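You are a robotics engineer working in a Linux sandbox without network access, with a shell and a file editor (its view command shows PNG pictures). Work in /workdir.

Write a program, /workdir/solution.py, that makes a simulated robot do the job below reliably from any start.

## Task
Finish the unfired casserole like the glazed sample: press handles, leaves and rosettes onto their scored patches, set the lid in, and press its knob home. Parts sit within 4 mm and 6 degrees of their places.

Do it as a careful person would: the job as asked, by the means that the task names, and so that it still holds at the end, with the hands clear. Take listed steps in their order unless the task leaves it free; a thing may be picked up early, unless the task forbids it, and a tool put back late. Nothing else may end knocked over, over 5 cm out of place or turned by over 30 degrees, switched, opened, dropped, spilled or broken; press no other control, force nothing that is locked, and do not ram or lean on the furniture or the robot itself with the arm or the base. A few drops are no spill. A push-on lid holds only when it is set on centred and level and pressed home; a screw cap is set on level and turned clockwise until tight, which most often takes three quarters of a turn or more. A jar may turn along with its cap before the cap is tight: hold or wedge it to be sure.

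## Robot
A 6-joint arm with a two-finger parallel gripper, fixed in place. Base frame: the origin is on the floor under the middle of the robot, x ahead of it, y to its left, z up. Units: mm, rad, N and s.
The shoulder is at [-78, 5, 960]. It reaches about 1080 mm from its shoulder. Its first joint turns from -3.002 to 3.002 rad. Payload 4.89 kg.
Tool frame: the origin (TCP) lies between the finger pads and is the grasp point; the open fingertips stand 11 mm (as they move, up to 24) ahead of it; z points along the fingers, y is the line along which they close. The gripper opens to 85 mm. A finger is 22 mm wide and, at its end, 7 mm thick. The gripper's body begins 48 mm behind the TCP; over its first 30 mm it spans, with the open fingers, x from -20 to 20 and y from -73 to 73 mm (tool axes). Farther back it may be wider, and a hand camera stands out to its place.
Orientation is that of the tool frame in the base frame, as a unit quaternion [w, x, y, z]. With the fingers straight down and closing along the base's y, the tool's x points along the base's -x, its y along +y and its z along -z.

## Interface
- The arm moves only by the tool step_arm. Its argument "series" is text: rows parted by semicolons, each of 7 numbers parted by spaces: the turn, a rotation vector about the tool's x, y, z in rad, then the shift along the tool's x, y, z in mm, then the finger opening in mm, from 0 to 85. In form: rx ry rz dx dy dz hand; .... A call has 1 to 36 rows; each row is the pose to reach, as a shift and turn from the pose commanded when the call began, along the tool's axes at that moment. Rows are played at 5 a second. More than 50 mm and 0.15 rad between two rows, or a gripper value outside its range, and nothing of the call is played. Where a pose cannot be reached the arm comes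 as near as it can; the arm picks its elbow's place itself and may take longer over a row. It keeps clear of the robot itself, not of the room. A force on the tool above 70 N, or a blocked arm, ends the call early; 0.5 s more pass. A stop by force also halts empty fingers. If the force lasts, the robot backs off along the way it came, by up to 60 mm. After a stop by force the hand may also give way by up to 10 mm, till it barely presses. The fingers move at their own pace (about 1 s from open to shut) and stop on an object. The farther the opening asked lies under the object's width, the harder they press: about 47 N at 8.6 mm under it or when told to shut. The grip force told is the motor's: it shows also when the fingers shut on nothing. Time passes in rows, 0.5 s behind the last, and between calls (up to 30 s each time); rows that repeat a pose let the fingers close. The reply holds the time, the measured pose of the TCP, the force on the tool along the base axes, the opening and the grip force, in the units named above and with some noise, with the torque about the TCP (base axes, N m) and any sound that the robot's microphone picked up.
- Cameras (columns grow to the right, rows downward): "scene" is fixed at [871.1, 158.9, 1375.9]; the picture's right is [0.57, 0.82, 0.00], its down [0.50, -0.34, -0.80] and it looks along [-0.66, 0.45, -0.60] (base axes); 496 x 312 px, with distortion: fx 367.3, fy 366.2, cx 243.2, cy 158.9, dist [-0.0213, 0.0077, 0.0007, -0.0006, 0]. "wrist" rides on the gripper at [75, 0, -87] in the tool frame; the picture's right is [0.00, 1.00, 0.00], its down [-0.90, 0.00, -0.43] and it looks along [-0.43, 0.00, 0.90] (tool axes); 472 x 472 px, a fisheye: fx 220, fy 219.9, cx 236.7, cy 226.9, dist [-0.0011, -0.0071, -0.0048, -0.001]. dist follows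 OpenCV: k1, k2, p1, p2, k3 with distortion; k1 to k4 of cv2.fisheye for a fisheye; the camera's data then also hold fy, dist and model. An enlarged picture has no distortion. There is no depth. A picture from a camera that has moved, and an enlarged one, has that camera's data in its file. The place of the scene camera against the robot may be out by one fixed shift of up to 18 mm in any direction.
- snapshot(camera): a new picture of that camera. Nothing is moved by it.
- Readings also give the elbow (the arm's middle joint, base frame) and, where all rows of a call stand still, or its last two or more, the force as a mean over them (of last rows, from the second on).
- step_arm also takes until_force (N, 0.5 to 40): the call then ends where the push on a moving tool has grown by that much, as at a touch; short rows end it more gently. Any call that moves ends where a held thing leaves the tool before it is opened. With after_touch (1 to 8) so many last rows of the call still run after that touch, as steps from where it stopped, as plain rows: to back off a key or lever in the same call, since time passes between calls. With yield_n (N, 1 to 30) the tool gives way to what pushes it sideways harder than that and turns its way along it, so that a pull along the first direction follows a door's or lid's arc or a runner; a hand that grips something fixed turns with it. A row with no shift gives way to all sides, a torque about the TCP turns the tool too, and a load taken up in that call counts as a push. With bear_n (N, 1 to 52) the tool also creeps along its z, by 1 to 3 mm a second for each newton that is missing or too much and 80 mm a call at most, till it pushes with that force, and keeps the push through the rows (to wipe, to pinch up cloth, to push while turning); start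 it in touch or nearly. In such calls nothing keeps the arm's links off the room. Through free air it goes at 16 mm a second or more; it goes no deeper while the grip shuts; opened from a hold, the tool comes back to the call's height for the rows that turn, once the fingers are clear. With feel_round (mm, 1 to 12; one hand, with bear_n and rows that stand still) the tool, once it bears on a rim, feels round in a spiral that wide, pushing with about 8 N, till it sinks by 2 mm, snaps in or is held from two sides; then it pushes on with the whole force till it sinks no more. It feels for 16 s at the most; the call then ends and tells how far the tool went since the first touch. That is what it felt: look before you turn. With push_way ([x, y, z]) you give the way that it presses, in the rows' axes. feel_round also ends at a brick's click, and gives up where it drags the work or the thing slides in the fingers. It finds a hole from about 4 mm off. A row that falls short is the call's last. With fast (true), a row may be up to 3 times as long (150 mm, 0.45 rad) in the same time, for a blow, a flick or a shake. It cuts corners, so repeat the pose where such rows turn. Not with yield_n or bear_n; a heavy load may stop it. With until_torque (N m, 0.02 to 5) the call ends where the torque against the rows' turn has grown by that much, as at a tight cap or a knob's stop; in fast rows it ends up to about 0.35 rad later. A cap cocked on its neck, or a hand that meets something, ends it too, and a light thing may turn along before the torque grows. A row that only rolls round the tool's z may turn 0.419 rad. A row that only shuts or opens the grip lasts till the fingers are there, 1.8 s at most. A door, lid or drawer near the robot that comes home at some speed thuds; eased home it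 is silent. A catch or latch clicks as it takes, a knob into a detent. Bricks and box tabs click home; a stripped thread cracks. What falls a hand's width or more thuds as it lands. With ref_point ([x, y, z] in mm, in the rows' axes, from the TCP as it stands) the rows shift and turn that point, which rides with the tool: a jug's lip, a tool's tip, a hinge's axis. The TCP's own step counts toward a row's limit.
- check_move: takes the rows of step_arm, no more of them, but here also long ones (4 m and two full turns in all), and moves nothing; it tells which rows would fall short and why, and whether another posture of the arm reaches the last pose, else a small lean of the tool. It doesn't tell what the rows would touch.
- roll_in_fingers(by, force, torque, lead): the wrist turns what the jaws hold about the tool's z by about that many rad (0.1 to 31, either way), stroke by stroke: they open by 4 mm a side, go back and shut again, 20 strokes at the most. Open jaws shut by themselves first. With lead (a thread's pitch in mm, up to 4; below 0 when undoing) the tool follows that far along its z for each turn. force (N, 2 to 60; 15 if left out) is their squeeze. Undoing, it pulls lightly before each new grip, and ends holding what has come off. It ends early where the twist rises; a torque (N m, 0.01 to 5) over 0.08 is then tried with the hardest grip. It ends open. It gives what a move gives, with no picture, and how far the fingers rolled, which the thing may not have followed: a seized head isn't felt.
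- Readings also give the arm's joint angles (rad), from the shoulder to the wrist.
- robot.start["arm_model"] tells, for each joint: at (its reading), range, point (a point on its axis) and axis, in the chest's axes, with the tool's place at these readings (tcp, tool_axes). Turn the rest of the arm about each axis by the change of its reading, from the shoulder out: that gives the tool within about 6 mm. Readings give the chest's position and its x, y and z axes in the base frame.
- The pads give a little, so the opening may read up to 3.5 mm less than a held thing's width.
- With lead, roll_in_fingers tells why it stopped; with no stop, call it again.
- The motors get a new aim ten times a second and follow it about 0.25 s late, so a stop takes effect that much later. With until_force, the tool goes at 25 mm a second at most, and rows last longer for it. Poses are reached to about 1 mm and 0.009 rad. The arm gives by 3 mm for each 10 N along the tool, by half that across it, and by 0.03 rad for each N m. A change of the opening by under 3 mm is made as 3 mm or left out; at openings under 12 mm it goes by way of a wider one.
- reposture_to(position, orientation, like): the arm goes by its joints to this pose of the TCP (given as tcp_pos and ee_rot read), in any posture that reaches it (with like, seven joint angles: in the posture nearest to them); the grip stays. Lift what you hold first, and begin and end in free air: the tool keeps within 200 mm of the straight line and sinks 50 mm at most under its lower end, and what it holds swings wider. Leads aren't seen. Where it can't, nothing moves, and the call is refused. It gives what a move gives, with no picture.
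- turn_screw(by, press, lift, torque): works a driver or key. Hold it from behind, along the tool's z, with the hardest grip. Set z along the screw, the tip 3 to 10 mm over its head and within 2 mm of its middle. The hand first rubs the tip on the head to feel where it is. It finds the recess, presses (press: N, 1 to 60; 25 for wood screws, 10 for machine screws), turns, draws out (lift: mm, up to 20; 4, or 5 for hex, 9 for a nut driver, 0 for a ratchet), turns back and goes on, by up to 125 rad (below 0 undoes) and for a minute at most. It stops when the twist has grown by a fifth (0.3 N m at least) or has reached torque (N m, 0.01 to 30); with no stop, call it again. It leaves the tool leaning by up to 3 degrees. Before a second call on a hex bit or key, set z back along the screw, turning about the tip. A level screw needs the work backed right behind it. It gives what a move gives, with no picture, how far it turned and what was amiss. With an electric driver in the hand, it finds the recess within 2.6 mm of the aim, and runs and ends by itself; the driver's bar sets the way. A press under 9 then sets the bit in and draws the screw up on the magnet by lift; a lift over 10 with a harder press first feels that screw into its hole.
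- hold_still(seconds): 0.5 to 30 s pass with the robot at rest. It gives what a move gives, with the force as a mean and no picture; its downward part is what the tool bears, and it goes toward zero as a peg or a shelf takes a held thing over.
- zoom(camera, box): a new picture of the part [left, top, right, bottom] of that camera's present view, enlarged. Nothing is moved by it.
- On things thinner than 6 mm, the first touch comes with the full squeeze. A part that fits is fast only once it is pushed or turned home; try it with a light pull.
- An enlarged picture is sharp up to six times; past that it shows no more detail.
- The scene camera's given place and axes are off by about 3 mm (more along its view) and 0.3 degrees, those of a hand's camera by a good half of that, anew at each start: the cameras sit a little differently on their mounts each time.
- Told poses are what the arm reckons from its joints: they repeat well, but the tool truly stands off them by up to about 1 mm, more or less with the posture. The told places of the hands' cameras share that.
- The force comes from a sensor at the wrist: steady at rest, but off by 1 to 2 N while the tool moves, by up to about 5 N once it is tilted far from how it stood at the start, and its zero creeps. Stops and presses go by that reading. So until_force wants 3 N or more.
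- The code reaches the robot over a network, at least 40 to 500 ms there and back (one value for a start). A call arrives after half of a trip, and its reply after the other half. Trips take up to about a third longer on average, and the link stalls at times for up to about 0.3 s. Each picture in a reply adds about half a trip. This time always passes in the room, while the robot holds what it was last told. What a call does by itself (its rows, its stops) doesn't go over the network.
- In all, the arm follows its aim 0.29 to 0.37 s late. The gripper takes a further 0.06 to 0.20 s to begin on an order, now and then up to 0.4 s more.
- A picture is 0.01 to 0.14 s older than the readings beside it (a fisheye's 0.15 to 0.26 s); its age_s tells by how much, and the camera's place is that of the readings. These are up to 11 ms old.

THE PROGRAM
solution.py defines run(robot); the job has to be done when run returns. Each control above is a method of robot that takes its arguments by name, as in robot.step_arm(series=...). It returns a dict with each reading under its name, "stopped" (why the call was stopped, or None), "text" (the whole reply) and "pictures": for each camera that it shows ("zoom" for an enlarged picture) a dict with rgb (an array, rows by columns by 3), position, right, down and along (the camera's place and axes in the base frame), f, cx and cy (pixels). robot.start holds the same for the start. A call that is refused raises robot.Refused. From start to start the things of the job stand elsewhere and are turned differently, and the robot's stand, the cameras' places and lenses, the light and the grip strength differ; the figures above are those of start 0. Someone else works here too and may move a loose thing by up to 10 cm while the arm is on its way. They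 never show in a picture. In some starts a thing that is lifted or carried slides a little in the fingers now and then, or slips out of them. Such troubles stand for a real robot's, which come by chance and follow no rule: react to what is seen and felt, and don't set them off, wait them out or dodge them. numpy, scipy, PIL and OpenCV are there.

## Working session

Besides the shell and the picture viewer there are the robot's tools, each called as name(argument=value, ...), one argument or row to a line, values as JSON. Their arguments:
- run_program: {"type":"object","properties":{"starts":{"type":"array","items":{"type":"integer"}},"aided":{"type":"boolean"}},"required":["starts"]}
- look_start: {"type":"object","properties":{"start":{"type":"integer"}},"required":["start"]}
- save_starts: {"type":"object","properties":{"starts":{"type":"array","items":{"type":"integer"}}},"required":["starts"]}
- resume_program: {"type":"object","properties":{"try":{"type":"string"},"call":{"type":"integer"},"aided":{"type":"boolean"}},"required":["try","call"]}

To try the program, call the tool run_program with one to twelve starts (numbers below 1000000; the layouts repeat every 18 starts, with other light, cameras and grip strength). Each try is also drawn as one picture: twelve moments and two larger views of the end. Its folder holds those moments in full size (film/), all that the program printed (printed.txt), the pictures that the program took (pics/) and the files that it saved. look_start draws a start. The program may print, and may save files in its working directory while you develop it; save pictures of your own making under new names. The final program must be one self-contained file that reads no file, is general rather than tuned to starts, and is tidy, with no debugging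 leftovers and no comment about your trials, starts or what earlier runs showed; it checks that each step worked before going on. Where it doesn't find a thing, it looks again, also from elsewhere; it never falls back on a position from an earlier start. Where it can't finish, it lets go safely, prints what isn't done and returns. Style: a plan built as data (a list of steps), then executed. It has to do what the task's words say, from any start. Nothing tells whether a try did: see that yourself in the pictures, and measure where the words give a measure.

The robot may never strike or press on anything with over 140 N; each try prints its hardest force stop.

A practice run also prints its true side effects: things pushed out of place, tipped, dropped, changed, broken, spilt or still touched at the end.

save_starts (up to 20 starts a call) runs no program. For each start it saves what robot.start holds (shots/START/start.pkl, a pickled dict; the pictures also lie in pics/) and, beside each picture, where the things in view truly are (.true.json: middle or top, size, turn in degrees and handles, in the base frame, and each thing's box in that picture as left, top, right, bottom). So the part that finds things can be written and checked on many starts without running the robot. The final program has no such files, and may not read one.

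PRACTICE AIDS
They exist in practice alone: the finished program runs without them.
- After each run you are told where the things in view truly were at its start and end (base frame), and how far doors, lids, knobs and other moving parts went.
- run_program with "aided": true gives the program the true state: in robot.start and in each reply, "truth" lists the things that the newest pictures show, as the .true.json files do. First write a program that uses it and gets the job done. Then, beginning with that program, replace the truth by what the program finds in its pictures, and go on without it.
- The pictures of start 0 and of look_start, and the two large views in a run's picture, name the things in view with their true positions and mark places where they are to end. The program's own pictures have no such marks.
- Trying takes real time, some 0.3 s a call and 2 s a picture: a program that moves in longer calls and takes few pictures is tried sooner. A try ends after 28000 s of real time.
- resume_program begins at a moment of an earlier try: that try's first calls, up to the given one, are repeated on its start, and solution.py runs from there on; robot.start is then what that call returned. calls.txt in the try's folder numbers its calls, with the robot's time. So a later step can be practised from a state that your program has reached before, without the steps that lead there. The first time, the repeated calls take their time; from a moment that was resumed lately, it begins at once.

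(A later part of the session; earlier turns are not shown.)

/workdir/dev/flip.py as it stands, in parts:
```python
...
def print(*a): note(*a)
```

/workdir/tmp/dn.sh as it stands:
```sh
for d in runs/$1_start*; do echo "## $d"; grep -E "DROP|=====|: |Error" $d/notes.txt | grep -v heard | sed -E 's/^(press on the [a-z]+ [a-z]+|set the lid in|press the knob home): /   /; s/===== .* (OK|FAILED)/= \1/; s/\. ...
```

```bash
cd /workdir && sed -n 1020,1486p solution.py
```

```text
            hold, is_round = kind.hold(lean), kind.folds == ROUND
            start = self.handiest(thing, kind.folds, hold, 145 if is_round else 60, kind.width + 14)
            end = self.handiest(seat, ROUND if is_round else 2, hold, 45)
            if start is not None and end is not None:
                return hold, start, end
        return None

    def take(self, kind, hold, thing):
        """Go down to an upright thing, looking at it twice on the way, and pinch it."""
        self.arm.travel(moved(thing @ hold, UP * 38), hand=kind.width + 14)
        for last in (False, True):
            view = self.eye.zoom(kind.middle(thing), kind.shape.radius + 15)
            seen = fit([view], kind.shape, thing, (2.5, 2.5, 0, 0, 0, 4 * (kind.folds < ROUND)))
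            if not self.sees(view, kind, seen, least=0.5) or last and norm(offset(thing, seen)[:2]) > 2.5:
                raise Trouble(f"the {kind.name} is not where it was")
            thing = seen
            if not last and self.arm.move(moved(thing @ hold, UP * 30), thing @ hold, step=5, touch=5):
                raise Trouble(f"the fingers met something beside the {kind.name}")
        self.held, self.way = kind, [self.arm.aim]
        self.grasp()

    def pick(self, step):
        """Find the step's thing and take it. Gives the tool's pose in its frame, and its seat in the pot's frame."""
        kind = step.kind
        for _ in range(7):
            thing, upright = self.find(kind)
            plan = upright and self.plan_hold(kind, thing, self.pot @ step.seat @ pose((0, -kind.low, 0)))
            self.misses.append(thing[:3, 3])
            self.remember(thing[:3, 3])
            if plan:
                hold, start, end = plan
                self.take(kind, hold, start)
                self.misses.pop()
                return hold, inv(self.pot) @ end
            self.set_right(kind, thing)
        raise Trouble(f"the {kind.name} cannot be set upright")

    def remember(self, place):
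        """Note a place at which to look first for what is sought."""
        others = [haunt for haunt in self.haunts[self.sought] if norm((haunt - place)[:2]) > 30]
        self.haunts[self.sought] = [np.r_[place[:2], BENCH], *others]

    def grasp(self):
        self.arm.still(6, self.held.grip)
        self.check_hold()

    def holds(self):
        return self.arm.squeeze > 8 and self.arm.width > self.arm.hand + 1

    def check_hold(self):
        if not self.holds():
            raise Slipped(f"the {self.held.name} is not in the fingers")
        if abs(self.arm.width - self.held.width) > max(2.5, self.held.spare / 4):
            raise Trouble(f"the {self.held.name} sits askew in the fingers")

    def carry(self, *goals):
        self.way += goals
        self.arm.move(*goals, step=22)
        self.check_hold()

    def headroom(self, place):
        """The height at which the held part clears what stands near this place."""
        shape = self.held.shape
        if (abs(apply(inv(self.slab), place)[:2]) < np.add((85, 120), shape.radius + 35)).all():
            return BENCH + 37 + (HANDLE.height if self.sought is HANDLES else shape.height)
        gaps = [norm((place - spot)[:2]) - kind.shape.radius for kind in (LIDS, KNOBS) for spot in self.haunts[kind]]
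        return BENCH + (45 if min(gaps, default=0) < shape.radius + 45 else 16)

    def round_the_pot(self, hold, end):
        """Poses of the tool that take the held part upright, low and round the pot's near side toward end."""
        arm, centre, start = self.arm, self.pot[:3, 3], self.arm.aim @ inv(hold)
        near = bearing(-arm.outward(centre))
        sides = [wrap(bearing(T[:3, 3] - centre) - near) for T in (start, end)]
        yaws = [wrap(bearing(T[:3, 0]) - bearing(-arm.outward(T[:3, 3]))) for T in (start, end)]
        radii = np.array([norm((T[:3, 3] - centre)[:2]) for T in (start, end)])
        route = [at_height(start, max(self.headroom(start[:3, 3]), start[2, 3] + 12)) @ hold]
        count = int(max(abs(sides[1] - sides[0]) / 0.12, abs(yaws[1] - yaws[0]) / 0.3)) + 2
        for side, yaw in zip(np.linspace(*sides, count)[1:], np.linspace(*yaws, count)[1:]):
            for radius in max(150, *(radii - 300 * abs(side - np.array(sides)))) + np.arange(0, 60, 6):
                place = centre + radius * level(near + side)
                tool = at_height(pose(place, UP * (bearing(-arm.outward(place)) + yaw)), self.headroom(place)) @ hold
                if self.room(tool, self.held.width) > 5:
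                    break
            route.append(tool)
        return route

    def leave(self, step=None):
        """Note that the fingers are about to let go, and of which step's thing on its seat."""
        self.held, self.way = None, []
        self.placed |= {step} - {None}

    def put_back(self):
        """Set what is held down where it was taken, and open the fingers."""
        arm, kind, way = self.arm, self.held, self.way
        self.leave()
        try:
            arm.still(6, kind.grip)
            if self.holds():
                nearest = np.argmin([norm(T[:3, 3] - arm.tool[:3, 3]) for T in way])
                arm.move(*way[nearest:0:-1], moved(way[0], 12 * UP), step=22)
                arm.move(moved(way[0], -10 * UP), step=2, touch=3)
        except Slipped:
            pass
        self.remember(apply(arm.tool, UP * fingertips(arm.width)))
        arm.still(4, kind.ease)

    def let_go(self):
        """Put down what is held, and lift the hand clear."""
        arm = self.arm
        try:
            if self.held:
                self.put_back()
            if arm.aim[2, 3] < BENCH + 200:
                arm.withdraw(-45 * arm.aim[:3, 2])
            arm.move(arm.above(arm.aim))
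        except (Trouble, self.robot.Refused) as trouble:
            print(f"letting go: {trouble}")

    # ---- things that have fallen

    def grips(self, kind, thing):
        """The ways to pinch a thing as it lies: a cost, the tool's pose, and the width."""
        for (middle, way, width, slip), sign, degrees in product(PINCHES[kind], (1, -1), LEANS):
            way = sign * thing[:3, :3] @ way
            if abs(way[2]) > 0.8:
                continue
            jaws = frame(apply(thing, middle), way, -UP) @ frame((0, 0, 0), *level(rad([degrees, degrees + 90])))
            failures = sum(norm((T - jaws)[:3, 3]) < 45 and abs(T[:3, 1] @ way) > 0.85 for T in self.failed)
            if failures > 1 or lean_of(jaws) > lean_limit(jaws[2, :3]) + 1:
                continue
            cost = 60 * failures + lean_of(jaws) / 3 - 10 * jaws[:3, 2] @ self.arm.outward(jaws[:3, 3])
            for aside, depth in PADS:
                tool = jaws @ pose((aside, 0, depth - fingertips(width)))
                if kind.shape.distance(apply(inv(thing) @ tool, hand_outline(width + kind.spare))).min() > 0.5:
                    room = min(self.room(T, width + kind.spare) for T in (tool, *way_out(tool)))
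                    if room > 0.2:
                        yield cost + slip / depth - 4 * min(room, 3), tool, width

    def release(self, kind, held, width):
        """A cost, and the tool's pose that sets a thing, held at this pose in it, most nearly upright on the origin."""
        lean = rad(min(lean_of(held), lean_limit(held[:3, 2])))
        tool = inv(frame(kind.middle(held), np.sin(lean) * level(bearing(held[:3, 2])) - np.cos(lean) * UP, (1, 0, 0)))
        foot, finger = lowest(tool @ held, kind.shape.points), lowest(tool, hand_outline(width))
        tip, drop = 180 - lean_of(tool @ held), max(foot - finger, 0)
        cost = np.interp(tip, (0, kind.topple, kind.topple + 10, 100, 180), (0, 25, 80, 120, 200))
        return cost + drop + lean_of(tool) / 3, moved(tool, (drop - foot) * UP)

    def plan_regrasp(self, kind, thing, place):
        """The tool's poses that take a thing from where it lies to the most upright rest at place, and the width."""
        outward = self.arm.outward(place)
        plans = [(cost + more, start, down, width) for cost, start, width in self.grips(kind, thing)
                 for more, down in [self.release(kind, inv(start) @ thing, width)]]
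        for _, start, down, width in sorted(plans, key=lambda plan: plan[0]):
            if not self.reaches(start, *way_out(start)[2:]):
                continue
            top = (inv(start) @ thing)[:3, 2]
            ends = (moved(turn @ down, place) for turn in turns(12))
            for end in sorted(ends, key=lambda T: T[:3, :3] @ (10 * top + (1, 0, -5)) @ outward):
                if (end[:3, 2] @ outward > -0.2 and self.room(moved(end, 4 * UP), width + 10) > 3
                        and self.reaches(end, *way_out(end)[2::2])):
                    return start, end, width
        return None

    def is_free(self, stroke):
        """Whether the shut fingers can get to these poses, through them and away."""
        path = [*way_out(stroke[0]), *stroke, *way_out(stroke[-1])]
        return all(self.room(T, 0) > 0.5 for T in path) and self.reaches(*path)

    def plan_rocking(self, lid, place):
        """The tool's poses through which the shut fingers rock a lid on its back till its rim can be pinched."""
        stub, outward = apply(lid, UP * LID.height), self.arm.outward(lid[:3, 3])
        for side in level(bearing(outward) + rad([0, 40, -40, 80, -80, 120, -120])):
            tools = (frame(stub + 42 * side, lean * outward - UP, -outward) for lean in (0, 0.3, 0.6))
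            strokes = ([moved(T @ pose(-fingertips(0) * UP), up * UP) for up in range(75, 0, -14)] for T in tools)
            stroke = next(filter(self.is_free, strokes), None)
            if stroke and self.plan_regrasp(LIDS, frame(stub, -UP - side / 2, side) @ pose(-UP * LID.height), place):
                return stroke
        return None

    def plan_nudge(self, kind, thing):
        """The tool's poses through which the shut fingers push a thing toward the open."""
        points, middle = apply(thing, kind.shape.points[::10]), kind.middle(thing)
        away, hand = level(bearing(middle - self.pot[:3, 3])), hand_outline(0)

        def cramp(way):
            end = np.r_[middle[:2], BENCH + 4] + 50 * way
            return max(norm(end - self.pot[:3, 3]), 165) + max(norm(end[:2]), PLUMB_REACH) - self.gaps([end])[0] / 2

        ways = [way for way in level(rad(np.arange(0, 360, 12)))
                if min(self.gaps(points + 3 * UP + way * gone).min() for gone in range(10, 60, 10)) > -4]
        stances = list(product((0, 6, -6, 12, -12), (2.5, 5, 11), (0, 0.3, 0.6, 0.95), turns(8)))
        for way, (aside, height, lean, turn) in product(sorted(ways, key=cramp), stances):
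            tips = frame(middle + aside * np.cross(UP, way), downward(middle) - lean * away, away)
            tool = tips @ turn @ pose(-fingertips(0) * UP)
            tool = moved(tool, (points[:, 2].min() + height - lowest(tool, hand)) * UP)
            if self.room(tool, 0) < 0.5:
                continue
            touch = next((gone for gone in range(-kind.shape.radius - 36, 0, 2)
                          if kind.shape.distance(apply(inv(thing) @ moved(tool, gone * way), hand)).min() < 0), None)
            stroke = [moved(tool, (touch + gone) * way) for gone in range(-7, 50, 7)] if touch else []
            if stroke and self.is_free(stroke):
                return stroke
        raise Trouble(f"the {kind.name} can be neither pinched nor pushed as it lies")

    def reach_in(self, kind, tool, opening):
        """Bring the fingers to a pose beside a thing, feeling for anything in their way."""
        arm, (above, leaning, *way) = self.arm, way_out(tool)[::-1]
        arm.travel(above, hand=opening)
        if arm.move(leaning, touch=10) or arm.move(*way, tool, step=5, touch=4) and norm((arm.tool - tool)[:3, 3]) > 2:
            arm.move(*(T for T in (*way[::-1], leaning) if T[2, 3] > arm.tool[2, 3] + 3), above)
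            raise Trouble(f"the fingers met something beside the {kind.name}")

    def back_out(self):
        way = way_out(self.arm.aim)
        self.arm.withdraw((way[2] - self.arm.aim)[:3, 3])
        self.arm.move(*way[3:])

    def nudge(self, kind, thing, place):
        """Push a thing that cannot be pinched as it lies."""
        on_back = kind is LIDS and lean_of(thing) < 40
        stroke = on_back and self.plan_rocking(thing, place) or self.plan_nudge(kind, thing)
        self.reach_in(kind, stroke[0], 0)
        self.arm.move(stroke[-1], step=3, touch=10)
        self.arm.withdraw((stroke[0] - stroke[1])[:3, 3] / 2)
        self.back_out()
        self.track_pot(self.look_at_pot(self.pot, 0))

    def set_right(self, kind, thing):
        """Pinch a thing as it lies, and set it down on a free place of the slab, as nearly upright as the hand can."""
        arm, place = self.arm, self.free_place()
        plan = self.plan_regrasp(kind, thing, place)
        if plan is None:
            return self.nudge(kind, thing, place)
        start, end, width = plan
        self.failed.append(start)
        self.reach_in(kind, start, width + kind.spare)
        self.held, self.way = replace(kind, grip=width - 3, ease=width + kind.spare), [arm.aim]
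        for grip in width - np.array([3, 6, 8]) if kind.grip else [0]:
            arm.still(6, grip)
            if arm.width > grip + 2:
                break
        self.held = replace(self.held, width=arm.width, grip=grip)
        way, over = way_out(start), way_out(end)[-1]
        if kind.folds < ROUND:
            self.carry(*way)
            base = frame(apply(arm.aim, UP * (fingertips(width) + 30)), UP, -arm.outward(start[:3, 3]))
            self.carry(*self.round_the_pot(inv(base) @ arm.aim, frame(place, UP, -arm.outward(place))))
        else:
            self.carry(*way[:-1])
            self.carry(arm.above(way[-1]), arm.above(over))
        self.carry(over, moved(end, 45 * UP), moved(end, 1.4 * kind.spare * UP))
        touch = arm.feel(-UP, 3.5 * kind.spare, force=2.5, step=1)
        self.remember(place)
        self.failed, self.misses = [], []
        self.leave()
        arm.play([touch] * 5, width + 10)
        self.back_out()

    # ---- handles, leaves and rosettes

    def look_at_patch(self, kind, seat, guess, spread):
        """Follow the pot, and find the part that lies on the patch between the fingers. None if it isn't seen."""
        self.track_pot(self.eye.zoom(apply(self.pot, 0.6 * seat[:3, 3] + 48 * UP), 110), [(kind.shape, guess)])
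        view = self.eye.zoom(kind.middle(self.pot @ seat), 40)
        part = fit([view], kind.shape, laid_on(self.pot @ seat, guess), spread)
        self.pot = fit([view], POT, self.pot, (1, 1, 0, 0, 0, 1), [(kind.shape, part)])
        return part if self.sees(view, kind, part) else None

    def touch_patch(self, kind, seat, hold):
        """Rest the held part on its patch, correcting till it lies true. Gives the hold as it then is."""
        arm = self.arm
        for _ in range(5):
            place = self.pot @ seat
            arm.move(place @ pose(8 * UP) @ hold)
            self.check_hold()
            arm.feel(-place[:3, 2], 18, force=2, step=0.5)
            part = self.look_at_patch(kind, seat, arm.tool @ inv(hold), (2.5, 1.5, 0, kind.sway, 0, kind.swivel))
            if part is None:
                raise Trouble(f"the {kind.name} sits askew in the fingers")
            hold, error = inv(part) @ arm.tool, offset(self.pot @ seat, part)
            if norm(error[:2]) < 1.7 and norm(error[3:]) < 3:
                return hold
            arm.move(moved(arm.aim, 6 * place[:3, 2]))
        raise Trouble(f"the {kind.name} does not come to lie true on its patch")

    def stick(self, step, seat, nominal):
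        """Press the held part on and ease the fingers; unless it stays clear of both, pinch it and press harder."""
        arm, kind, hold = self.arm, step.kind, nominal
        for force in np.linspace(2.5, 6, 8):
            hold = self.touch_patch(kind, seat, hold)
            normal, touch = (self.pot @ seat)[:3, 2], arm.tool
            downhill = unit(normal * normal[2] - UP)
            arm.bear(-normal, force)
            arm.still(5, kind.ease)
            drift = min((arm.tool - touch)[:3, 3] @ downhill, 0)
            arm.play([moved(arm.aim, 2 * normal * (not kind.sway) + (kind.low / 2 - drift) * downhill)] * 3)
            play, centred = (arm.width - kind.width) / 2, laid_on(self.pot @ seat, arm.tool @ inv(hold))
            spread = (2.5, 2.5, 0, kind.sway, 0, 2 * kind.swivel)
            part = self.look_at_patch(kind, seat, moved(centred, downhill * play / 2), spread)
            if part is None:
                part = moved(centred, downhill * play)
            slide = (apply(part, UP * kind.pinch) - apply(centred, UP * kind.pinch)) @ downhill
            error = offset(self.pot @ seat, part)
            if 0.4 - play < slide < play - 0.8 and norm(error[:2]) < 2.7 and norm(error[3:]) < 4:
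                self.leave(step)
                arm.withdraw(max(slide, 0) * downhill + normal, hand=max(kind.ease, 25))
                return
            proud = np.clip(offset(np.eye(4), hold @ inv(nominal))[2], -5, 5) if kind.sway else 0
            hold = pose(UP * proud) @ nominal
            across = apply(inv(self.pot @ seat) @ centred, UP * kind.pinch)[1]
            again = self.pot @ seat @ pose((error[0], across, 0.3)) @ hold
            arm.play(arm.path([again], 5) + [again] * 2)
            self.grasp()
        raise Trouble(f"the {kind.name} does not stay on its patch")

    def press_on(self, step):
        """Take a part to its patch, and press it on till it stays there when the fingers open."""
        hold, seat = self.pick(step)
        over = self.pot @ seat @ pose(45 * UP)
        self.carry(*self.round_the_pot(hold, over), over @ hold)
        self.track_pot(self.eye.zoom(apply(self.pot, 0.6 * seat[:3, 3] + 48 * UP), 110), [(step.kind.shape, over)])
        self.stick(step, seat, hold)
        self.arm.withdraw(20 * over[:3, 2], step=3)
        self.arm.withdraw(25 * over[:3, 2])

    # ---- lid and knob

    def measure_hold(self, kind, hold):
        """The tool's pose in the frame of the round thing that it holds up."""
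        guess = self.arm.tool @ inv(hold)
        view = self.eye.zoom(kind.middle(guess), kind.shape.radius + 15)
        thing = fit([view], kind.shape, guess, (3, 0.7, 3, 0, 4, 0), axes=guess @ pose(UP * kind.pinch))
        if not self.sees(view, kind, thing):
            raise Trouble(f"the {kind.name} sits askew in the fingers")
        return inv(thing) @ self.arm.tool

    def lower_onto(self, step, sight):
        """Take a round thing and rest it on its seat, which sight finds. Gives the tool's pose at the touch."""
        arm, kind = self.arm, step.kind
        hold, seat = self.pick(step)
        over = self.pot @ seat @ pose(32 * UP)
        self.carry(at_height(arm.aim @ inv(hold), over[2, 3]) @ hold, over @ hold)
        for _ in range(4):
            hold = self.measure_hold(kind, hold)
            place = sight(seat, [(kind.shape, arm.tool @ inv(hold))])
            arm.move(place @ pose(18 * UP) @ hold)
            touch = arm.feel(-UP, 28, force=3, step=1.5)
            if offset(place, touch @ inv(hold))[2] < 4:
                return touch
            arm.move(place @ pose(32 * UP) @ hold)
            self.check_hold()
        raise Trouble(f"the {kind.name} does not go down onto its seat")

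    def sight_mouth(self, seat, covers):
        self.track_pot(self.eye.zoom(apply(self.pot, 100 * UP), 125), covers)
        return self.pot @ seat

    def sight_stub(self, seat, covers):
        self.sight_mouth(seat, covers + [(LID, self.pot @ LID_SEAT)])
        view, covers = self.eye.zoom(apply(self.pot, 125 * UP), 90), covers + [(POT, self.pot)]
        lid = fit_in_gap(view, LID, self.pot @ seat @ inv(KNOB_SEAT), covers)
        if marked(view, self.pot, GALLERY) or not self.sees(view, LIDS, lid, covers):
            raise Trouble("the lid is not seen in the casserole")
        return lid @ KNOB_SEAT

    def set_in(self, step):
        """Take the lid by its stub and lower it into the pot's mouth."""
        touch = self.lower_onto(step, self.sight_mouth)
        self.leave(step)
        self.arm.play([touch] * 5, step.kind.ease)
        self.arm.withdraw(50 * UP)

    def press_home(self, step):
        """Lower the knob onto the lid's stub and push till it snaps home."""
        arm = self.arm
        touch = self.lower_onto(step, self.sight_stub)
        while "snap" not in arm.play([moved(arm.aim, -2.5 * UP)] * 4)["text"]:
            if arm.push(-UP) > 55 or arm.aim[2, 3] < touch[2, 3] - 30:
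                raise Trouble("the knob does not snap home")
        self.leave(step)
        arm.play([moved(touch, -2 * UP)] * 3)
        arm.still(4, step.kind.ease)
        arm.withdraw(50 * UP)

    # ---- checking

    def is_done(self, step):
        """Whether the step's thing is seen sitting true on its seat, from one side or another."""
        kind, is_round = step.kind, step.kind.folds == ROUND
        side = 0.55 * np.degrees(bearing(step.seat[:3, 3]))
        for degrees in (side, side - np.copysign(30, side)):
            self.track_pot(self.look_at_pot(self.pot, degrees))
            seat, covers = self.pot @ step.seat, self.solids(but=step) * (kind is LIDS)
            view = self.eye.zoom(kind.middle(seat), kind.shape.radius + 20)
            thing = fit([view], kind.shape, seat, (2, 2, 0, kind.sway / 3, 0, 3 * (not is_round)), covers)
            error, gaping = offset(seat, thing), kind is LIDS and marked(view, self.pot, GALLERY)
            seen = self.sees(view, kind, thing, covers) and not gaping
            if seen and norm(error[:3]) < 4 and norm(error[3:]) < 6:
                return True
        return False

    def finish(self, step, tries=12):
        """Do a step, anew after any trouble, till it is seen to be done."""
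        self.sought = step.kind
        while tries > 0:
            tries -= 1
            try:
                if self.pot is None:
                    self.survey()
                if step in (self.placed if step.kind is KNOBS else self.begun) and self.is_done(step):
                    self.placed.add(step)
                    return True
                if step in self.placed:
                    print(f"{step.text}: the {step.kind.name} is not on its seat")
                    self.remember(apply(self.pot @ step.seat, 80 * UP))
                self.placed.discard(step)
                self.begun.append(step)
                step.action(self, step)
            except (Trouble, self.robot.Refused) as trouble:
                print(f"{step.text}: {trouble}")
                self.let_go()
                tries -= 3 * isinstance(trouble, Lost)
        return False

    def review(self, steps):
        """Go over these steps, doing again what has come undone, till a round finds them all done."""
        for _ in range(4):
            before = len(self.begun)
            if not all(self.finish(step) for step in steps):
                break
            if len(self.begun) == before:
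                return True
        return False


@dataclass(frozen=True, eq=False)
class Step:
    text: str
    action: callable
    kind: Kind
    seat: np.ndarray        # in the pot's frame
    review: bool = False    # whether all the work so far is looked over after it


PLAN = [
    Step("press on the first handle", Job.press_on, HANDLES, seat_on(np.eye(4), 90)),
    Step("press on the second handle", Job.press_on, HANDLES, seat_on(np.eye(4), -90)),
    Step("press on the first leaf", Job.press_on, LEAVES, seat_on(np.eye(4), 54)),
    Step("press on the second leaf", Job.press_on, LEAVES, seat_on(np.eye(4), -54)),
    Step("press on the first rosette", Job.press_on, ROSETTES, seat_on(np.eye(4), 18)),
    Step("press on the second rosette", Job.press_on, ROSETTES, seat_on(np.eye(4), -18), review=True),
    Step("set the lid in", Job.set_in, LIDS, LID_SEAT),
    Step("press the knob home", Job.press_home, KNOBS, LID_SEAT @ KNOB_SEAT, review=True),
]


def run(robot):
    job = Job(robot)
    try:
        for count, step in enumerate(PLAN, 1):
            if not job.finish(step) or step.review and not job.review(PLAN[:count]):
                undone = [other for other in PLAN if other not in job.placed] or [step]
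                print("Not done:", "; ".join(other.text for other in undone))
                return
    finally:
        job.let_go()
    print("The casserole is finished.")
```

```bash
cd /workdir && head -3 runs/130_start5001/calls.txt | cut -c1-400; echo; awk 'NR>=150 && NR<=330' runs/130_start5001/calls.txt | cut -c1-210
```

```text
1 6.5 s step_arm
2 6.6 s snapshot
3 13.9 s step_arm

150 284.5 s step_arm
151 284.6 s zoom
152 284.9 s zoom
153 291.1 s step_arm
154 291.1 s zoom
155 293.8 s step_arm
156 293.8 s zoom
157 296.4 s step_arm
158 304.2 s step_arm
159 306.2 s step_arm
160 308.1 s step_arm
161 309.8 s step_arm
162 312.8 s step_arm
163 319.5 s step_arm
164 319.5 s zoom
165 319.7 s zoom
166 324.3 s step_arm
167 324.3 s zoom
168 324.5 s zoom
169 329.5 s step_arm
170 329.5 s zoom
171 329.8 s zoom
172 334.2 s step_arm
173 334.3 s zoom
174 336.9 s step_arm
175 336.9 s zoom
176 339.3 s step_arm
177 347.3 s step_arm
178 349.4 s step_arm
179 349.4 s zoom
180 350.7 s step_arm
181 352.0 s step_arm
182 356.3 s step_arm
183 357.6 s step_arm
184 357.6 s zoom
185 357.8 s zoom
186 359.0 s step_arm
187 360.4 s step_arm
188 361.7 s step_arm
189 366.2 s step_arm
190 367.5 s step_arm
191 367.6 s zoom
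192 367.7 s zoom
193 370.2 s step_arm
194 371.5 s step_arm
195 371.6 s zoom
196 371.7 s zoom
197 373.0 s step_arm
198 375.3 s step_arm
199 376.6 s step_arm
200 384.6 s step_arm
201 386.3 s step_arm
202 386.4 s zoom
203 386.5 s zoom
204 392.7 s step_arm
205 392.8 s zoom
206 393.1 s zoom
207 393.2 s zoom
208 393.3 s zoom
209 395.1 s zoom
210 395.2 s zoom
211 395.3 s zoom
212 395.4 s zoom
213 395.4 s zoom
214 405.2 s step_arm
215 405.3 s zoom
216 413.2 s step_arm
217 415.8 s step_arm
218 415.8 s zoom
219 427.2 s step_arm
220 427.2 s zoom
221 428.8 s step_arm
222 432.1 s step_arm
223 433.9 s step_arm
224 433.9 s zoom
225 434.1 s zoom
226 438.3 s step_arm
227 438.3 s zoom
228 438.5 s zoom
229 445.3 s step_arm
230 445.4 s zoom
231 445.6 s zoom
232 447.5 s zoom
233 447.6 s zoom
234 447.6 s zoom
235 447.7 s zoom
236 447.8 s zoom
237 458.4 s step_arm
238 459.3 s step_arm
239 459.4 s zoom
240 467.4 s step_arm
241 469.9 s step_arm
242 469.9 s zoom
243 482.2 s step_arm
244 484.8 s step_arm
245 484.8 s zoom
246 497.9 s step_arm
247 499.0 s step_arm
248 502.7 s step_arm
249 504.4 s step_arm
250 506.0 s step_arm
251 507.7 s step_arm
252 512.6 s step_arm
253 512.7 s zoom
254 512.8 s zoom
255 517.0 s step_arm
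256 517.1 s zoom
257 517.3 s zoom
258 524.1 s step_arm
259 524.2 s zoom
260 524.5 s zoom
261 526.5 s zoom
262 526.5 s zoom
263 526.6 s zoom
264 526.7 s zoom
265 526.8 s zoom
266 537.5 s step_arm
267 538.4 s step_arm
268 538.4 s zoom
269 546.4 s step_arm
270 548.9 s step_arm
271 549.0 s zoom
272 561.4 s step_arm
273 563.9 s step_arm
274 564.0 s zoom
275 578.4 s step_arm
276 582.9 s step_arm
277 588.3 s step_arm
278 591.7 s step_arm
279 597.5 s step_arm
280 599.0 s step_arm
281 601.7 s step_arm
282 609.6 s step_arm
283 612.0 s step_arm
284 612.0 s zoom
285 612.2 s zoom
286 616.4 s step_arm
287 616.4 s zoom
288 616.6 s zoom
289 623.4 s step_arm
290 623.5 s zoom
291 623.7 s zoom
292 625.5 s zoom
293 625.6 s zoom
294 625.6 s zoom
295 625.7 s zoom
296 625.8 s zoom
297 636.2 s step_arm
298 637.1 s step_arm
299 637.2 s zoom
300 645.1 s step_arm
301 647.7 s step_arm
302 647.7 s zoom
303 659.9 s step_arm
304 662.5 s step_arm
305 662.5 s zoom
306 674.4 s step_arm
307 675.6 s step_arm
308 679.5 s step_arm
309 681.2 s step_arm
310 682.7 s step_arm
311 684.5 s step_arm
312 689.4 s step_arm
313 689.4 s zoom
314 689.6 s zoom
315 693.8 s step_arm
316 693.9 s zoom
317 694.0 s zoom
318 700.8 s step_arm
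319 700.9 s zoom
320 701.1 s zoom
321 702.9 s zoom
322 703.0 s zoom
323 703.1 s zoom
324 703.2 s zoom
325 703.2 s zoom
326 713.7 s step_arm
327 714.6 s step_arm
328 714.6 s zoom
329 722.6 s step_arm
330 725.1 s step_arm
```

```bash
cd /workdir && cat dev/tail.py; cat d.sh dn.sh; ls dev tmp | head -150; grep -n '#D$' src/*.py | cut -c1-200
```

```text
import pickle, sys, traceback
LOG = []; NOTES = []; CALLS = [0]
_print = print
def print(*a):
    note(*a); _print(NOTES[-1])
def tag():
    f = sys._getframe(2); names = []
    while f and len(names) < 2:
        if f.f_code.co_name not in ('zoom', 'whole', '<listcomp>'): names.append(f.f_code.co_name)
        f = f.f_back
    return ' '.join(names)
def note(*a):
    def f(x):
        if isinstance(x, str): return x
        x = np.asarray(x, float)
        return ','.join(f'{v:.2f}' if isinstance(a, tuple) and abs(x).max() <= 1 and x.min() >= 0 else f'{v:.1f}' for v in x.ravel())
    NOTES.append(' '.join(map(f, a)) + f' #{len(LOG) - 1} c{CALLS[0]}')
_fit = fit
SHAPES = {id(v): k for k, v in list(globals().items()) if isinstance(v, Shape)}
def fit(views, shape, guess, spread, covers=(), axes=None):
    T = _fit(views, shape, guess, spread, covers, axes)
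    for view in views: view.picture['log']['fits'].append((SHAPES[id(shape)], T, guess, [(SHAPES[id(s)], P) for s, P in covers]))
    return T
_run = run
def run(robot):
    class Counted:
        def __getattr__(self, k):
            v = getattr(robot, k)
            if k in ('start', 'Refused'): return v
            def call(**kw):
                CALLS[0] += 1; r = v(**kw)
                heard = [l for l in r['text'].split('\n') if 'heard' in l]
                if heard: note('     ', *heard)
                return r
            return call
    try: _run(Counted())
    except Exception: print(traceback.format_exc()[-900:])
    finally: dump()
HIT = set(); _file = note.__code__.co_filename
def _line(code, n):
    if code.co_filename == _file: HIT.add((code.co_qualname.split('.<locals>')[0], n))
    return sys.monitoring.DISABLE
try:
    sys.monitoring.use_tool_id(3, 'cov'); sys.monitoring.register_callback(3, sys.monitoring.events.LINE, _line); sys.monitoring.set_events(3, sys.monitoring.events.LINE)
except Exception as e: _print(e)
def dump():
    pickle.dump(HIT, open('hit.pkl', 'wb'))
    out = [dict(l, rgb=cv2.imencode('.jpg', l['rgb'], [cv2.IMWRITE_JPEG_QUALITY, 97, cv2.IMWRITE_JPEG_SAMPLING_FACTOR, cv2.IMWRITE_JPEG_SAMPLING_FACTOR_444])[1]) for l in LOG]
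    pickle.dump(out, open('log.pkl', 'wb')); open('notes.txt', 'w').write('\n'.join(NOTES) + '\n')
#!/bin/bash
# d.sh STEPS DROPS
cd /workdir; cat src/a_base.py src/b_shapes.py src/c_sight.py src/d_job.py dev/tail.py > solution.py; echo "STEPS=$1; DROPS=$2" >> solution.py; cat dev/drop.py >> solution.py
python -c "import runpy; runpy.run_path(\"solution.py\"); print(\"ok\")"
python tmp/dn.py $1 ${2:-40} all | grep -E "##|RG|nudge|FAILED|!" | sed -E 's/ e-?[0-9.]+,-?[0-9.]+,-?[0-9.]+//g; s/ m[0-9.]+//g' | cut -c1-${3:-600}
dev:
common.py
drop.py
e1.py
e10.py
e11.py
e12.py
e13.py
e14.py
e15.py
e16.py
e17.py
e18.py
e19.py
e2.py
e20.py
e21.py
e22.py
e23.py
e3.py
e4.py
e5.py
e6.py
e7.py
e8.py
e9.py
endure.py
flip.py
job1.py
job_x.py
lib0.py
lib1.py
s1.py
tail.py
trial.py
trial_last.py
x1.py
x2.py
xlib.py
xlib2.py
y1.py
y2.py
y3.py
y4.py
y5.py

tmp:
a.png
an.py
b.png
cal1.py
cal2.py
cal3.py
cal4.py
cal5.py
cal6.py
cases.pkl
cov.py
dn.py
dn.sh
e1.py
e103.py
e106.py
e112.py
e117.py
e2.py
e3.py
e4.py
e5.py
e6.py
ed.py
fc0.py
fc1.py
fc2.py
fc3.py
final_097.py
final_118.py
fing.py
fo.py
gap.py
gap2.py
geo1.py
geo2.py
geo3.py
jolt.npy
jolt.py
judge.py
k1.py
k2.py
k3.py
k4.py
k5.py
k6.py
k7.py
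kn.py
kn2.py
l1.py
l2.py
load.py
m.png
m0.png
m1.png
m2.png
mkcases.py
mont.py
mounts.pkl
n.png
o1.txt
o2.txt
off.py
over.pkl
p1.py
p2.py
p3.py
p4.py
p5.py
p6.py
p7.py
p8.py
pen.py
pl.py
pl_a.txt
pl_after.txt
pl_b.txt
pl_before.txt
pp.py
q1.py
q2.py
r.py
raw.py
reach.py
rock.py
ros.py
s94.py
sh.py
shn.py
show.py
smp.py
smp2.py
smp3.py
src_055
src_062
src_068
src_071
src_078
src_087
src_102
src_117
st.py
sv.py
src/c_sight.py:192:    view.picture.setdefault("log", {})["mark"] = -(sample(view.edges(1.2), pixels + shifts) * doubled(along)).sum(-1).mean(1).min()  #D
src/c_sight.py:221:        LOG.append(dict(picture, tool=self.arm.tool, w=self.arm.width, mount=self.mount, fits=[], tag=tag()))  #D
src/c_sight.py:222:        picture["log"] = LOG[-1]  #D
src/d_job.py:165:            note("survey", [round(s, 2) for s, _ in pots[:2] + slabs[:2]])  #D
src/d_job.py:176:                note("  ", kind.name, *(p[:2] for p in self.haunts[kind]))  #D
src/d_job.py:195:        note("pot", pot[:2, 3], np.degrees(bearing(pot[:3, 0])), "mount", self.eye.mount, [round(match(view, POT, T), 2) for view, T in zip(views, fits)])  #D
src/d_job.py:209:                note("sample", apply(inv(self.pot), seen[:3, 3])[:2], match(view, SAMPLE, seen))  #D
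src/d_job.py:241:        view.picture["log"]["seen"] = edges, paint  #D
src/d_job.py:270:                note("  ", "found", kind.name, thing[:3, 3], np.degrees(bearing(thing[:3, 0])))  #D
src/d_job.py:311:        note("  ", "locate", kind.name, kind.middle(thing), np.degrees(np.arccos(thing[2, 2])), merit(thing), [match(v, shape, thing, covers) for v in views])  #D
src/d_job.py:393:        note(kind.name, "at", thing[:3, 3], "lean", np.degrees(np.arccos(-hold[2, 2])), self.arm.width, self.arm.squeeze)  #D
src/d_job.py:534:                    note("   regrasp", len(plans), _, "lean", np.sign(start[2, 0]) * lean_of(start), np.sign(end[2, 0]) * lean_of(end), "w", width, "tip", 180 - lean_of(end @ inv(star
src/d_job.py:551:                note("   rock", np.degrees(bearing(side)))  #D
src/d_job.py:577:                note("   nudge", np.degrees(bearing(way)), aside, height, lean, touch)  #D
src/d_job.py:600:        note("   pushed", norm((self.arm.aim - stroke[0])[:3, 3]))  #D
src/d_job.py:620:        note("   width", arm.width, arm.squeeze)  #D
src/d_job.py:631:        note("   down", (touch - end)[2, 3])  #D
src/d_job.py:660:            note("   touch", error[[0, 1, 3, 5]], "proud", offset(place, arm.tool @ inv(self.nominal))[2])  #D
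src/d_job.py:674:            note("   force", arm.push(-normal))  #D
src/d_job.py:682:                note("   unseen")  #D
src/d_job.py:686:            note("   eased", error[[0, 1, 3, 5]], "gap", play - slide)  #D
src/d_job.py:702:        self.nominal = hold  #D
src/d_job.py:717:        note("   in hand", offset(guess, thing)[:5])  #D
src/d_job.py:733:            note("   touch", offset(place, touch @ inv(hold))[:3])  #D
src/d_job.py:748:        note("   lid", offset(self.pot @ seat, lid)[:2])  #D
src/d_job.py:767:        note("   snap", arm.push(-UP))  #D
src/d_job.py:786:            note("   check", error[[0, 1, 3, 5]], view.picture["log"]["seen"])  #D
```

```bash
cd /workdir && ls runs/130_start5001/pics | grep png | sed -n 75,190p | tr '\n' ' '; echo; cat dev/drop.py; cat tmp/mont.py; cat dev/xlib2.py
```

```text
227_zoom.png 228_zoom.png 231_zoom.png 232_zoom.png 239_zoom.png 240_zoom.png 242_zoom.png 243_zoom.png 244_zoom.png 245_zoom.png 246_zoom.png 247_zoom.png 248_zoom.png 249_zoom.png 250_zoom.png 252_zoom.png 256_zoom.png 258_zoom.png 262_zoom.png 263_zoom.png 266_zoom.png 267_zoom.png 269_zoom.png 270_zoom.png 271_zoom.png 272_zoom.png 273_zoom.png 274_zoom.png 275_zoom.png 278_zoom.png 282_zoom.png 285_zoom.png 294_zoom.png 295_zoom.png 297_zoom.png 298_zoom.png 301_zoom.png 302_zoom.png 303_zoom.png 304_zoom.png 305_zoom.png 306_zoom.png 307_zoom.png 310_zoom.png 313_zoom.png 317_zoom.png 328_zoom.png 329_zoom.png 331_zoom.png 332_zoom.png 335_zoom.png 336_zoom.png 337_zoom.png 338_zoom.png 339_zoom.png 340_zoom.png 341_zoom.png 344_zoom.png 347_zoom.png 351_zoom.png 359_zoom.png 360_zoom.png 362_zoom.png 363_zoom.png 366_zoom.png 367_zoom.png 368_zoom.png 369_zoom.png 370_zoom.png 371_zoom.png 372_zoom.png 375_zoom.png 378_zoom.png 382_zoom.png 393_zoom.png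 394_zoom.png 396_zoom.png 397_zoom.png 399_zoom.png 400_zoom.png 401_zoom.png 402_zoom.png 403_zoom.png 404_zoom.png 405_zoom.png 408_zoom.png 411_zoom.png 415_zoom.png 423_zoom.png 424_zoom.png 426_zoom.png 427_zoom.png 430_zoom.png 431_zoom.png 432_zoom.png 433_zoom.png 434_zoom.png 435_zoom.png 436_zoom.png 439_zoom.png 442_zoom.png 445_zoom.png 446_zoom.png 447_zoom.png 448_zoom.png 449_zoom.png 451_zoom.png 452_zoom.png 453_zoom.png 454_zoom.png 456_zoom.png 459_zoom.png 462_zoom.png 463_zoom.png 464_zoom.png 465_zoom.png 
DROP = list(DROPS)
_carry = Job.carry
def carry(self, *goals):
    i = PLAN.index(self.begun[-1])
    if i not in DROP or self.held is not PLAN[i].kind: return _carry(self, *goals)
    DROP.remove(i)
    rng = np.random.default_rng(int(self.pot[0, 3] * 1000) + i + 10 * len(DROP))
    rows = self.arm.path(goals, 22); k = rng.integers(2, len(rows))
    for first in range(0, k, 36): self.arm.play(rows[first:min(k, first + 36)])
    T = rows[k] @ pose(UP * 22) @ pose(turn=(0, rad(rng.uniform(-8, 8) * 0), 0)) @ pose(-UP * 22)
    self.way += goals
    note('DROP', i, 'row', k, len(rows), apply(T, UP * 22))
    self.arm.play([T, T], self.held.ease + 4)
    raise Slipped('dropped by the test')
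Job.carry = carry
_zoom = Eye.zoom
TRUTH = []
_locate = Job.locate
def locate(self, kind, spot, view):
    T = _locate(self, kind, spot, view)
    if T is not None:
        ts = self.robot.snapshot(camera='wrist').get('truth', [])
        if ts:
            t = min(ts, key=lambda t: norm(np.array(t['centre']) - kind.middle(T)))
            note('     truly', t['name'], kind.middle(T) - t['centre'])
    return T
Job.locate = locate
def _run(robot):
    job = Job(robot)
    for step in STEPS:
        ok = job.finish(PLAN[step], 9)
        note('=====', PLAN[step].text, 'OK' if ok else 'FAILED')
    job.let_go()
    job.look_at_pot(job.pot, 0)
def print(*a): note(*a)
import sys, cv2, numpy as np
out=sys.argv[1]; n=int(sys.argv[2]); fs=sys.argv[3:]
ims=[cv2.imread(f) for f in fs]
H=max(i.shape[0] for i in ims); W=max(i.shape[1] for i in ims)
ims=[cv2.copyMakeBorder(i,0,H-i.shape[0],0,W-i.shape[1],0) for i in ims]
for i,f in zip(ims,fs): cv2.putText(i,f.split('/')[-1][:-4],(5,18),0,0.55,(255,255,0),1,cv2.LINE_AA)
while len(ims)%n: ims.append(np.zeros_like(ims[0]))
cv2.imwrite(out,np.vstack([np.hstack(ims[r:r+n]) for r in range(0,len(ims),n)]))
def run(robot):
    """resume anywhere: lift the hand, survey anew, and go on with STEPS"""
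    class R:
        def __getattr__(self, k):
            v = getattr(robot, k)
            if k == 'start':
                if not hasattr(R, 's'):
                    R.s = dict(robot.start); R.s['pictures'] = {c: robot.snapshot(camera=c)['pictures'][c] for c in ('scene', 'wrist')}
                return R.s
            if k == 'Refused': return v
            def call(**kw):
                CALLS[0] += 1; r = v(**kw)
                heard = [l for l in r['text'].split('\n') if 'heard' in l]
                if heard: note('     ', *heard)
                return r
            return call
    try: body(Job(R()))
    except Exception: print(traceback.format_exc()[-900:])
    finally: dump()
def again(j, done, first, last=None, tries=4):
    j.bearings = rad(np.arange(210, 240))
    j.placed = {PLAN[i] for i in done}
    j.begun = list(j.placed) + [PLAN[first]]
    for step in PLAN[first:(last or first) + 1]:
        if not j.finish(step, tries): return print("FAILED", step.text)
def truth(j, word, near=None):
    t = j.robot.snapshot(camera="wrist")["truth"]
    return [(x["centre"], x["yaw"], x["tilt"]) for x in t if word in x["name"] and (near is None or norm(np.array(x["centre"]) - near) < 45)]
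def poke(j):
    a = j.arm; (c, yaw, _), = truth(j, "casserole"); j.pot = pose((c[0], c[1], BENCH), UP * rad(yaw - 90))
    for step in PLAN[5:1:-1]:
        S = j.pot @ step.seat; n = S[:3, 2]; dh = unit(n * n[2] - UP); word = step.kind.name
        opts = [frame(S[:3, 3] + dh * (step.kind.width / 2 + 7 + 5) + n * (3.5 + fingertips(0)), -n, s * S[:3, 0]) for s in (1, -1)]
        T = next(T for T in opts if a.reaches(T, moved(T, 45 * n)))
        a.travel(moved(T, 45 * n), hand=0); before = truth(j, word, S[:3, 3]) + truth(j, "casserole"); a.move(T, step=5); a.still(4); rest = a.force
        seq = []
        for k in range(1, 12):
            a.play([moved(T, -k * dh)] * 3); a.still(4); F = (a.force - rest) @ dh; gone = (T - a.tool)[:3, 3] @ dh; hit = F > 3.5
            seq.append("%.1f:%.1f" % (gone, F))
            if hit: break
        j.eye.zoom(S[:3, 3], 40); _print(*seq, truth(j, word, S[:3, 3]))
        a.move(T, step=2); a.move(moved(T, 45 * n), step=5); after = truth(j, word, S[:3, 3]) + truth(j, "casserole")
        _print(word, hit, "F %.1f gone %.1f" % (F, gone), [np.subtract(t[0][0], t[-1][0]).tolist() for t in (before, after)])
def flip(job, seed=0, i=6):
    job.placed = set(PLAN[:i]); job.begun = list(job.placed)
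    job.survey(); arm = job.arm; step = PLAN[i]; job.sought = step.kind
    rng = np.random.default_rng(int(job.pot[0, 3] * 1000) + seed)
    try: hold, seat = job.pick(step)
    except Trouble: job.let_go(); hold, seat = job.pick(step)
    thing = arm.aim @ inv(hold)
    over = at_height(thing, BENCH + 148 + 23 * (i == 7))
    end = at_height(over, 0); end[:3, 3] = job.pot[:3, 3] + level(bearing(thing[:3, 3] - job.pot[:3, 3])) * rng.uniform(60, 170)
    job.carry(over @ hold, at_height(end, over[2, 3]) @ hold)
    job.leave()
    with suppress(Slipped): arm.still(12, 60)
    job.remember(end[:3, 3]); job.let_go(); job.begun.append(step)
    print(step.text, 'OK' if job.finish(step, 6) else 'FAILED')
def pokeh(j, top=3.5, which=(0, 1)):
    a = j.arm; (c, yaw, _), = truth(j, "casserole"); j.pot = pose((c[0], c[1], BENCH), UP * rad(yaw - 90))
    for step in [PLAN[i] for i in which]:
        S = j.pot @ step.seat; n = S[:3, 2]; dh = unit(n * n[2] - UP); word = step.kind.name
        opts = [frame(S[:3, 3] + dh * (step.kind.width / 2 + 7 + 5) + n * (18 + fingertips(0)), -n, s * S[:3, 0]) for s in (1, -1)]
        opts = [T @ pose(fingertips(0) * UP) @ pose(turn=(0, l, 0)) @ pose(-fingertips(0) * UP) for l in (0, .2, -.2, .35, -.35) for T in opts]
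        T = next(T for T in opts if a.reaches(T, moved(T, 45 * n)))
        a.travel(moved(T, 45 * n), hand=0); before = truth(j, word, S[:3, 3]) + truth(j, "casserole"); a.move(T, step=5); a.still(4); rest = a.force
        seq = []
        for k in range(1, 12):
            a.play([moved(T, -k * dh)] * 3); a.still(4); F = (a.force - rest) @ dh; gone = (T - a.tool)[:3, 3] @ dh; hit = F > top
            seq.append("%.1f:%.1f" % (gone, F))
            if hit: break
        j.eye.zoom(S[:3, 3], 40); _print(*seq, truth(j, word, S[:3, 3]))
        a.move(T, step=2); a.move(moved(T, 45 * n), step=5); after = truth(j, word, S[:3, 3]) + truth(j, "casserole")
        _print(word, hit, "F %.1f gone %.1f" % (F, gone), before, after)
def presstest(j, i, F, rows=15, steep=0.0, grip=8.4):
    a = j.arm; a.hand = grip; (c, yaw, _), = truth(j, "casserole"); j.pot = pose((c[0], c[1], BENCH), UP * rad(yaw - 90))
    S = j.pot @ PLAN[i].seat; n = S[:3, 2]; way = unit(-n - steep * UP)
    a.play([moved(a.aim, 2 * n)] * 3); a.still(3); a.rest = a.force
    _print("before", truth(j, "handle", S[:3, 3]), c)
    for k in range(30):
        r = a.play([moved(a.aim, way * 0.7)] * 3)
        if "heard" in r["text"]: _print(r["text"][-100:])
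        if a.push(-n) > F: break
    a.still(rows)
    _print("pressed", k, "%.1f" % a.push(-n), np.round(a.force - a.rest, 1), truth(j, "handle", S[:3, 3]), truth(j, "casserole"))
    r = a.still(5, 15.4)
    if "heard" in r["text"]: _print(r["text"][-100:])
    _print("eased", truth(j, "handle", S[:3, 3]))
    a.withdraw(n, hand=25); a.withdraw(20 * n, step=3); a.withdraw(25 * n)
    _print("clear", truth(j, "handle", S[:3, 3]), truth(j, "casserole"))
    if truth(j, "handle", S[:3, 3]): pokef(j, i)
def pokef(j, i, top=3.5):
    a = j.arm; (c, yaw, _), = truth(j, "casserole"); j.pot = pose((c[0], c[1], BENCH), UP * rad(yaw - 90))
    step = PLAN[i]; S = j.pot @ step.seat; n = S[:3, 2]; dh = unit(n * n[2] - UP); word = step.kind.name
    opts = [frame(S[:3, 3] + dh * (step.kind.width / 2 + 7 + 5) + n * (18 + fingertips(0)), -n, s * S[:3, 0]) for s in (1, -1)]
    opts = [T @ pose(fingertips(0) * UP) @ pose(turn=(0, l, 0)) @ pose(-fingertips(0) * UP) for l in (0, .2, -.2, .35, -.35) for T in opts]
    T = min((T for T in opts if a.reaches(T, moved(T, 45 * n))), key=lambda T: norm(turn_of(inv(a.aim) @ T)))
    (a.move if norm((a.aim - T)[:3, 3]) < 90 else a.travel)(moved(T, 45 * n), hand=0); a.move(T, step=5); a.still(4); rest = a.force
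    seq = []
    for k in range(1, 24):
        a.play([moved(T, -k / 2 * dh)] * 5); F = (a.force - rest) @ dh; gone = (T - a.tool)[:3, 3] @ dh
        t = truth(j, word, S[:3, 3])
        seq.append("%.1f:%.1f:%s" % (gone, F, t[0][2] if t else "-"))
        if F > top or not t or t[0][2] < 36: break
    _print(*seq)
    a.move(T, step=2); a.move(moved(T, 45 * n), step=5); _print("after", truth(j, word, S[:3, 3]))
def toppress(j, i, F, rows=15):
    a = j.arm; (c, yaw, _), = truth(j, "casserole"); j.pot = pose((c[0], c[1], BENCH), UP * rad(yaw - 90))
    S = j.pot @ PLAN[i].seat; n = S[:3, 2]
    (h, _, _), = truth(j, "handle", S[:3, 3])
    opts = [frame(np.array(h) + n * (15.5 + fingertips(0)), -n, s * S[:3, 0]) for s in (1, -1)]
    T = next(T for T in opts if a.reaches(T, moved(T, 45 * n)))
    a.travel(moved(T, 45 * n), hand=0); a.move(moved(T, 4 * n), step=5); a.still(3); a.rest = a.force
    _print("before", truth(j, "handle", S[:3, 3]), c)
    for k in range(30):
        r = a.play([moved(a.aim, -n)] * 4)
        if "heard" in r["text"]: _print(r["text"][-100:])
        if a.push(-n) > F: break
        if a.push(-n) > 3 and norm(np.array(truth(j, "casserole")[0][0]) - c) > 4: break
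    a.still(rows)
    _print("pressed", k, "%.1f" % a.push(-n), np.round(a.force - a.rest, 1), truth(j, "handle", S[:3, 3]), truth(j, "casserole"))
    a.move(moved(a.aim, 12 * n), step=1); a.move(moved(T, 45 * n))
    _print("clear", truth(j, "handle", S[:3, 3]), truth(j, "casserole"))
    if truth(j, "handle", S[:3, 3]): pokef(j, i)
def many(j, i, N, low=0.7, seed=0, grip=None, push=1.0):
    a = j.arm; step = PLAN[i]; kind = step.kind; a.hand = grip or kind.grip; a.still(6); rng = np.random.default_rng(seed)
    def state():
        t = j.robot.snapshot(camera="wrist")["truth"]
        (p,) = [x for x in t if "casserole" in x["name"]]
        pot = pose((*p["centre"][:2], BENCH), UP * rad(p["yaw"] - 90))
        on = [k for k in range(i) if any(norm(np.array(x["centre"]) - PLAN[k].kind.middle(pot @ PLAN[k].seat)) < 6 for x in t if PLAN[k].kind.name in x["name"])]
        return pot, on
    pot, on = state(); S = pot @ step.seat
    seat = min((step.seat @ t for t in turns(2)), key=lambda s: norm(turn_of(inv(pot @ s @ kind.hold(0)) @ a.tool)))
    lean = min(rad([0, 10, 15, 20, 25, 30]), key=lambda l: norm(turn_of(inv(pot @ seat @ kind.hold(l)) @ a.tool))); hold = kind.hold(lean)
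    _print("on", on, np.degrees(lean)); R = []
    for k in range(N):
        off = rng.uniform(-1, 1, 2) * (1.5, 1)
        place = pot @ step.seat @ pose((off[0], off[1] - low, 0)) @ inv(step.seat) @ seat; n = place[:3, 2]
        a.move(place @ pose(6 * UP) @ hold); a.still(3); a.rest = a.force
        a.move(moved(a.aim, -14 * n), step=0.5, touch=2); f0 = a.force - a.rest; touch = a.aim
        r = a.play([moved(touch, -n * push)] * 3); f1 = a.force - a.rest; d1 = np.array(r["force"]) - a.force
        r = a.still(5); f2 = a.force - a.rest; d2 = np.array(r["force"]) - a.force
        a.move(place @ pose(30 * UP) @ hold, step=8)
        new, now = state()
        R.append([*off, f0 @ n, f1 @ n, f2 @ n, norm(d1), norm(d2), norm((new - pot)[:3, 3]), offset(place, touch @ inv(hold))[2]])
        if now != on: _print(k, now, np.round(R[-1], 1))
        pot, on = new, now
        if not ({0, 1} & set(on)) or a.width < kind.width - 2: break
    np.set_printoptions(precision=1, suppress=True); _print(len(R), np.percentile(R, [10, 50, 90], axis=0), pot[:2, 3]); np.save("R.npy", R)
```

```bash
cd /workdir && P=runs/130_start5001/pics; python tmp/mont.py tmp/m.png 4 $P/242_zoom.png $P/243_zoom.png $P/252_zoom.png $P/256_zoom.png $P/258_zoom.png $P/269_zoom.png $P/270_zoom.png $P/278_zoom.png $P/282_zoom.png $P/301_zoom.png $P/302_zoom.png $P/310_zoom.png; python -c "
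import cv2; im=cv2.imread('tmp/m.png'); print(im.shape); cv2.imwrite('tmp/m.png', cv2.resize(im,None,fx=0.8,fy=0.8,interpolation=cv2.INTER_AREA))"; cat $P/258_zoom.json; ls runs/130_start5001/film
```

```text
(1416, 1888, 3)
{"position": [263.9, 475.7, 864.5], "right": [-0.8054, 0.5926, -0.0101], "down": [0.4087, 0.5678, 0.7145], "along": [0.4291, 0.5714, -0.6996], "f": 1253.7, "cx": 234.0, "cy": 330.6, "age_s": 0.199}00_0s.png
01_56s.png
02_93s.png
03_159s.png
04_226s.png
05_366s.png
06_524s.png
07_783s.png
08_932s.png
09_1171s.png
10_1367s.png
11_1678s.png
```

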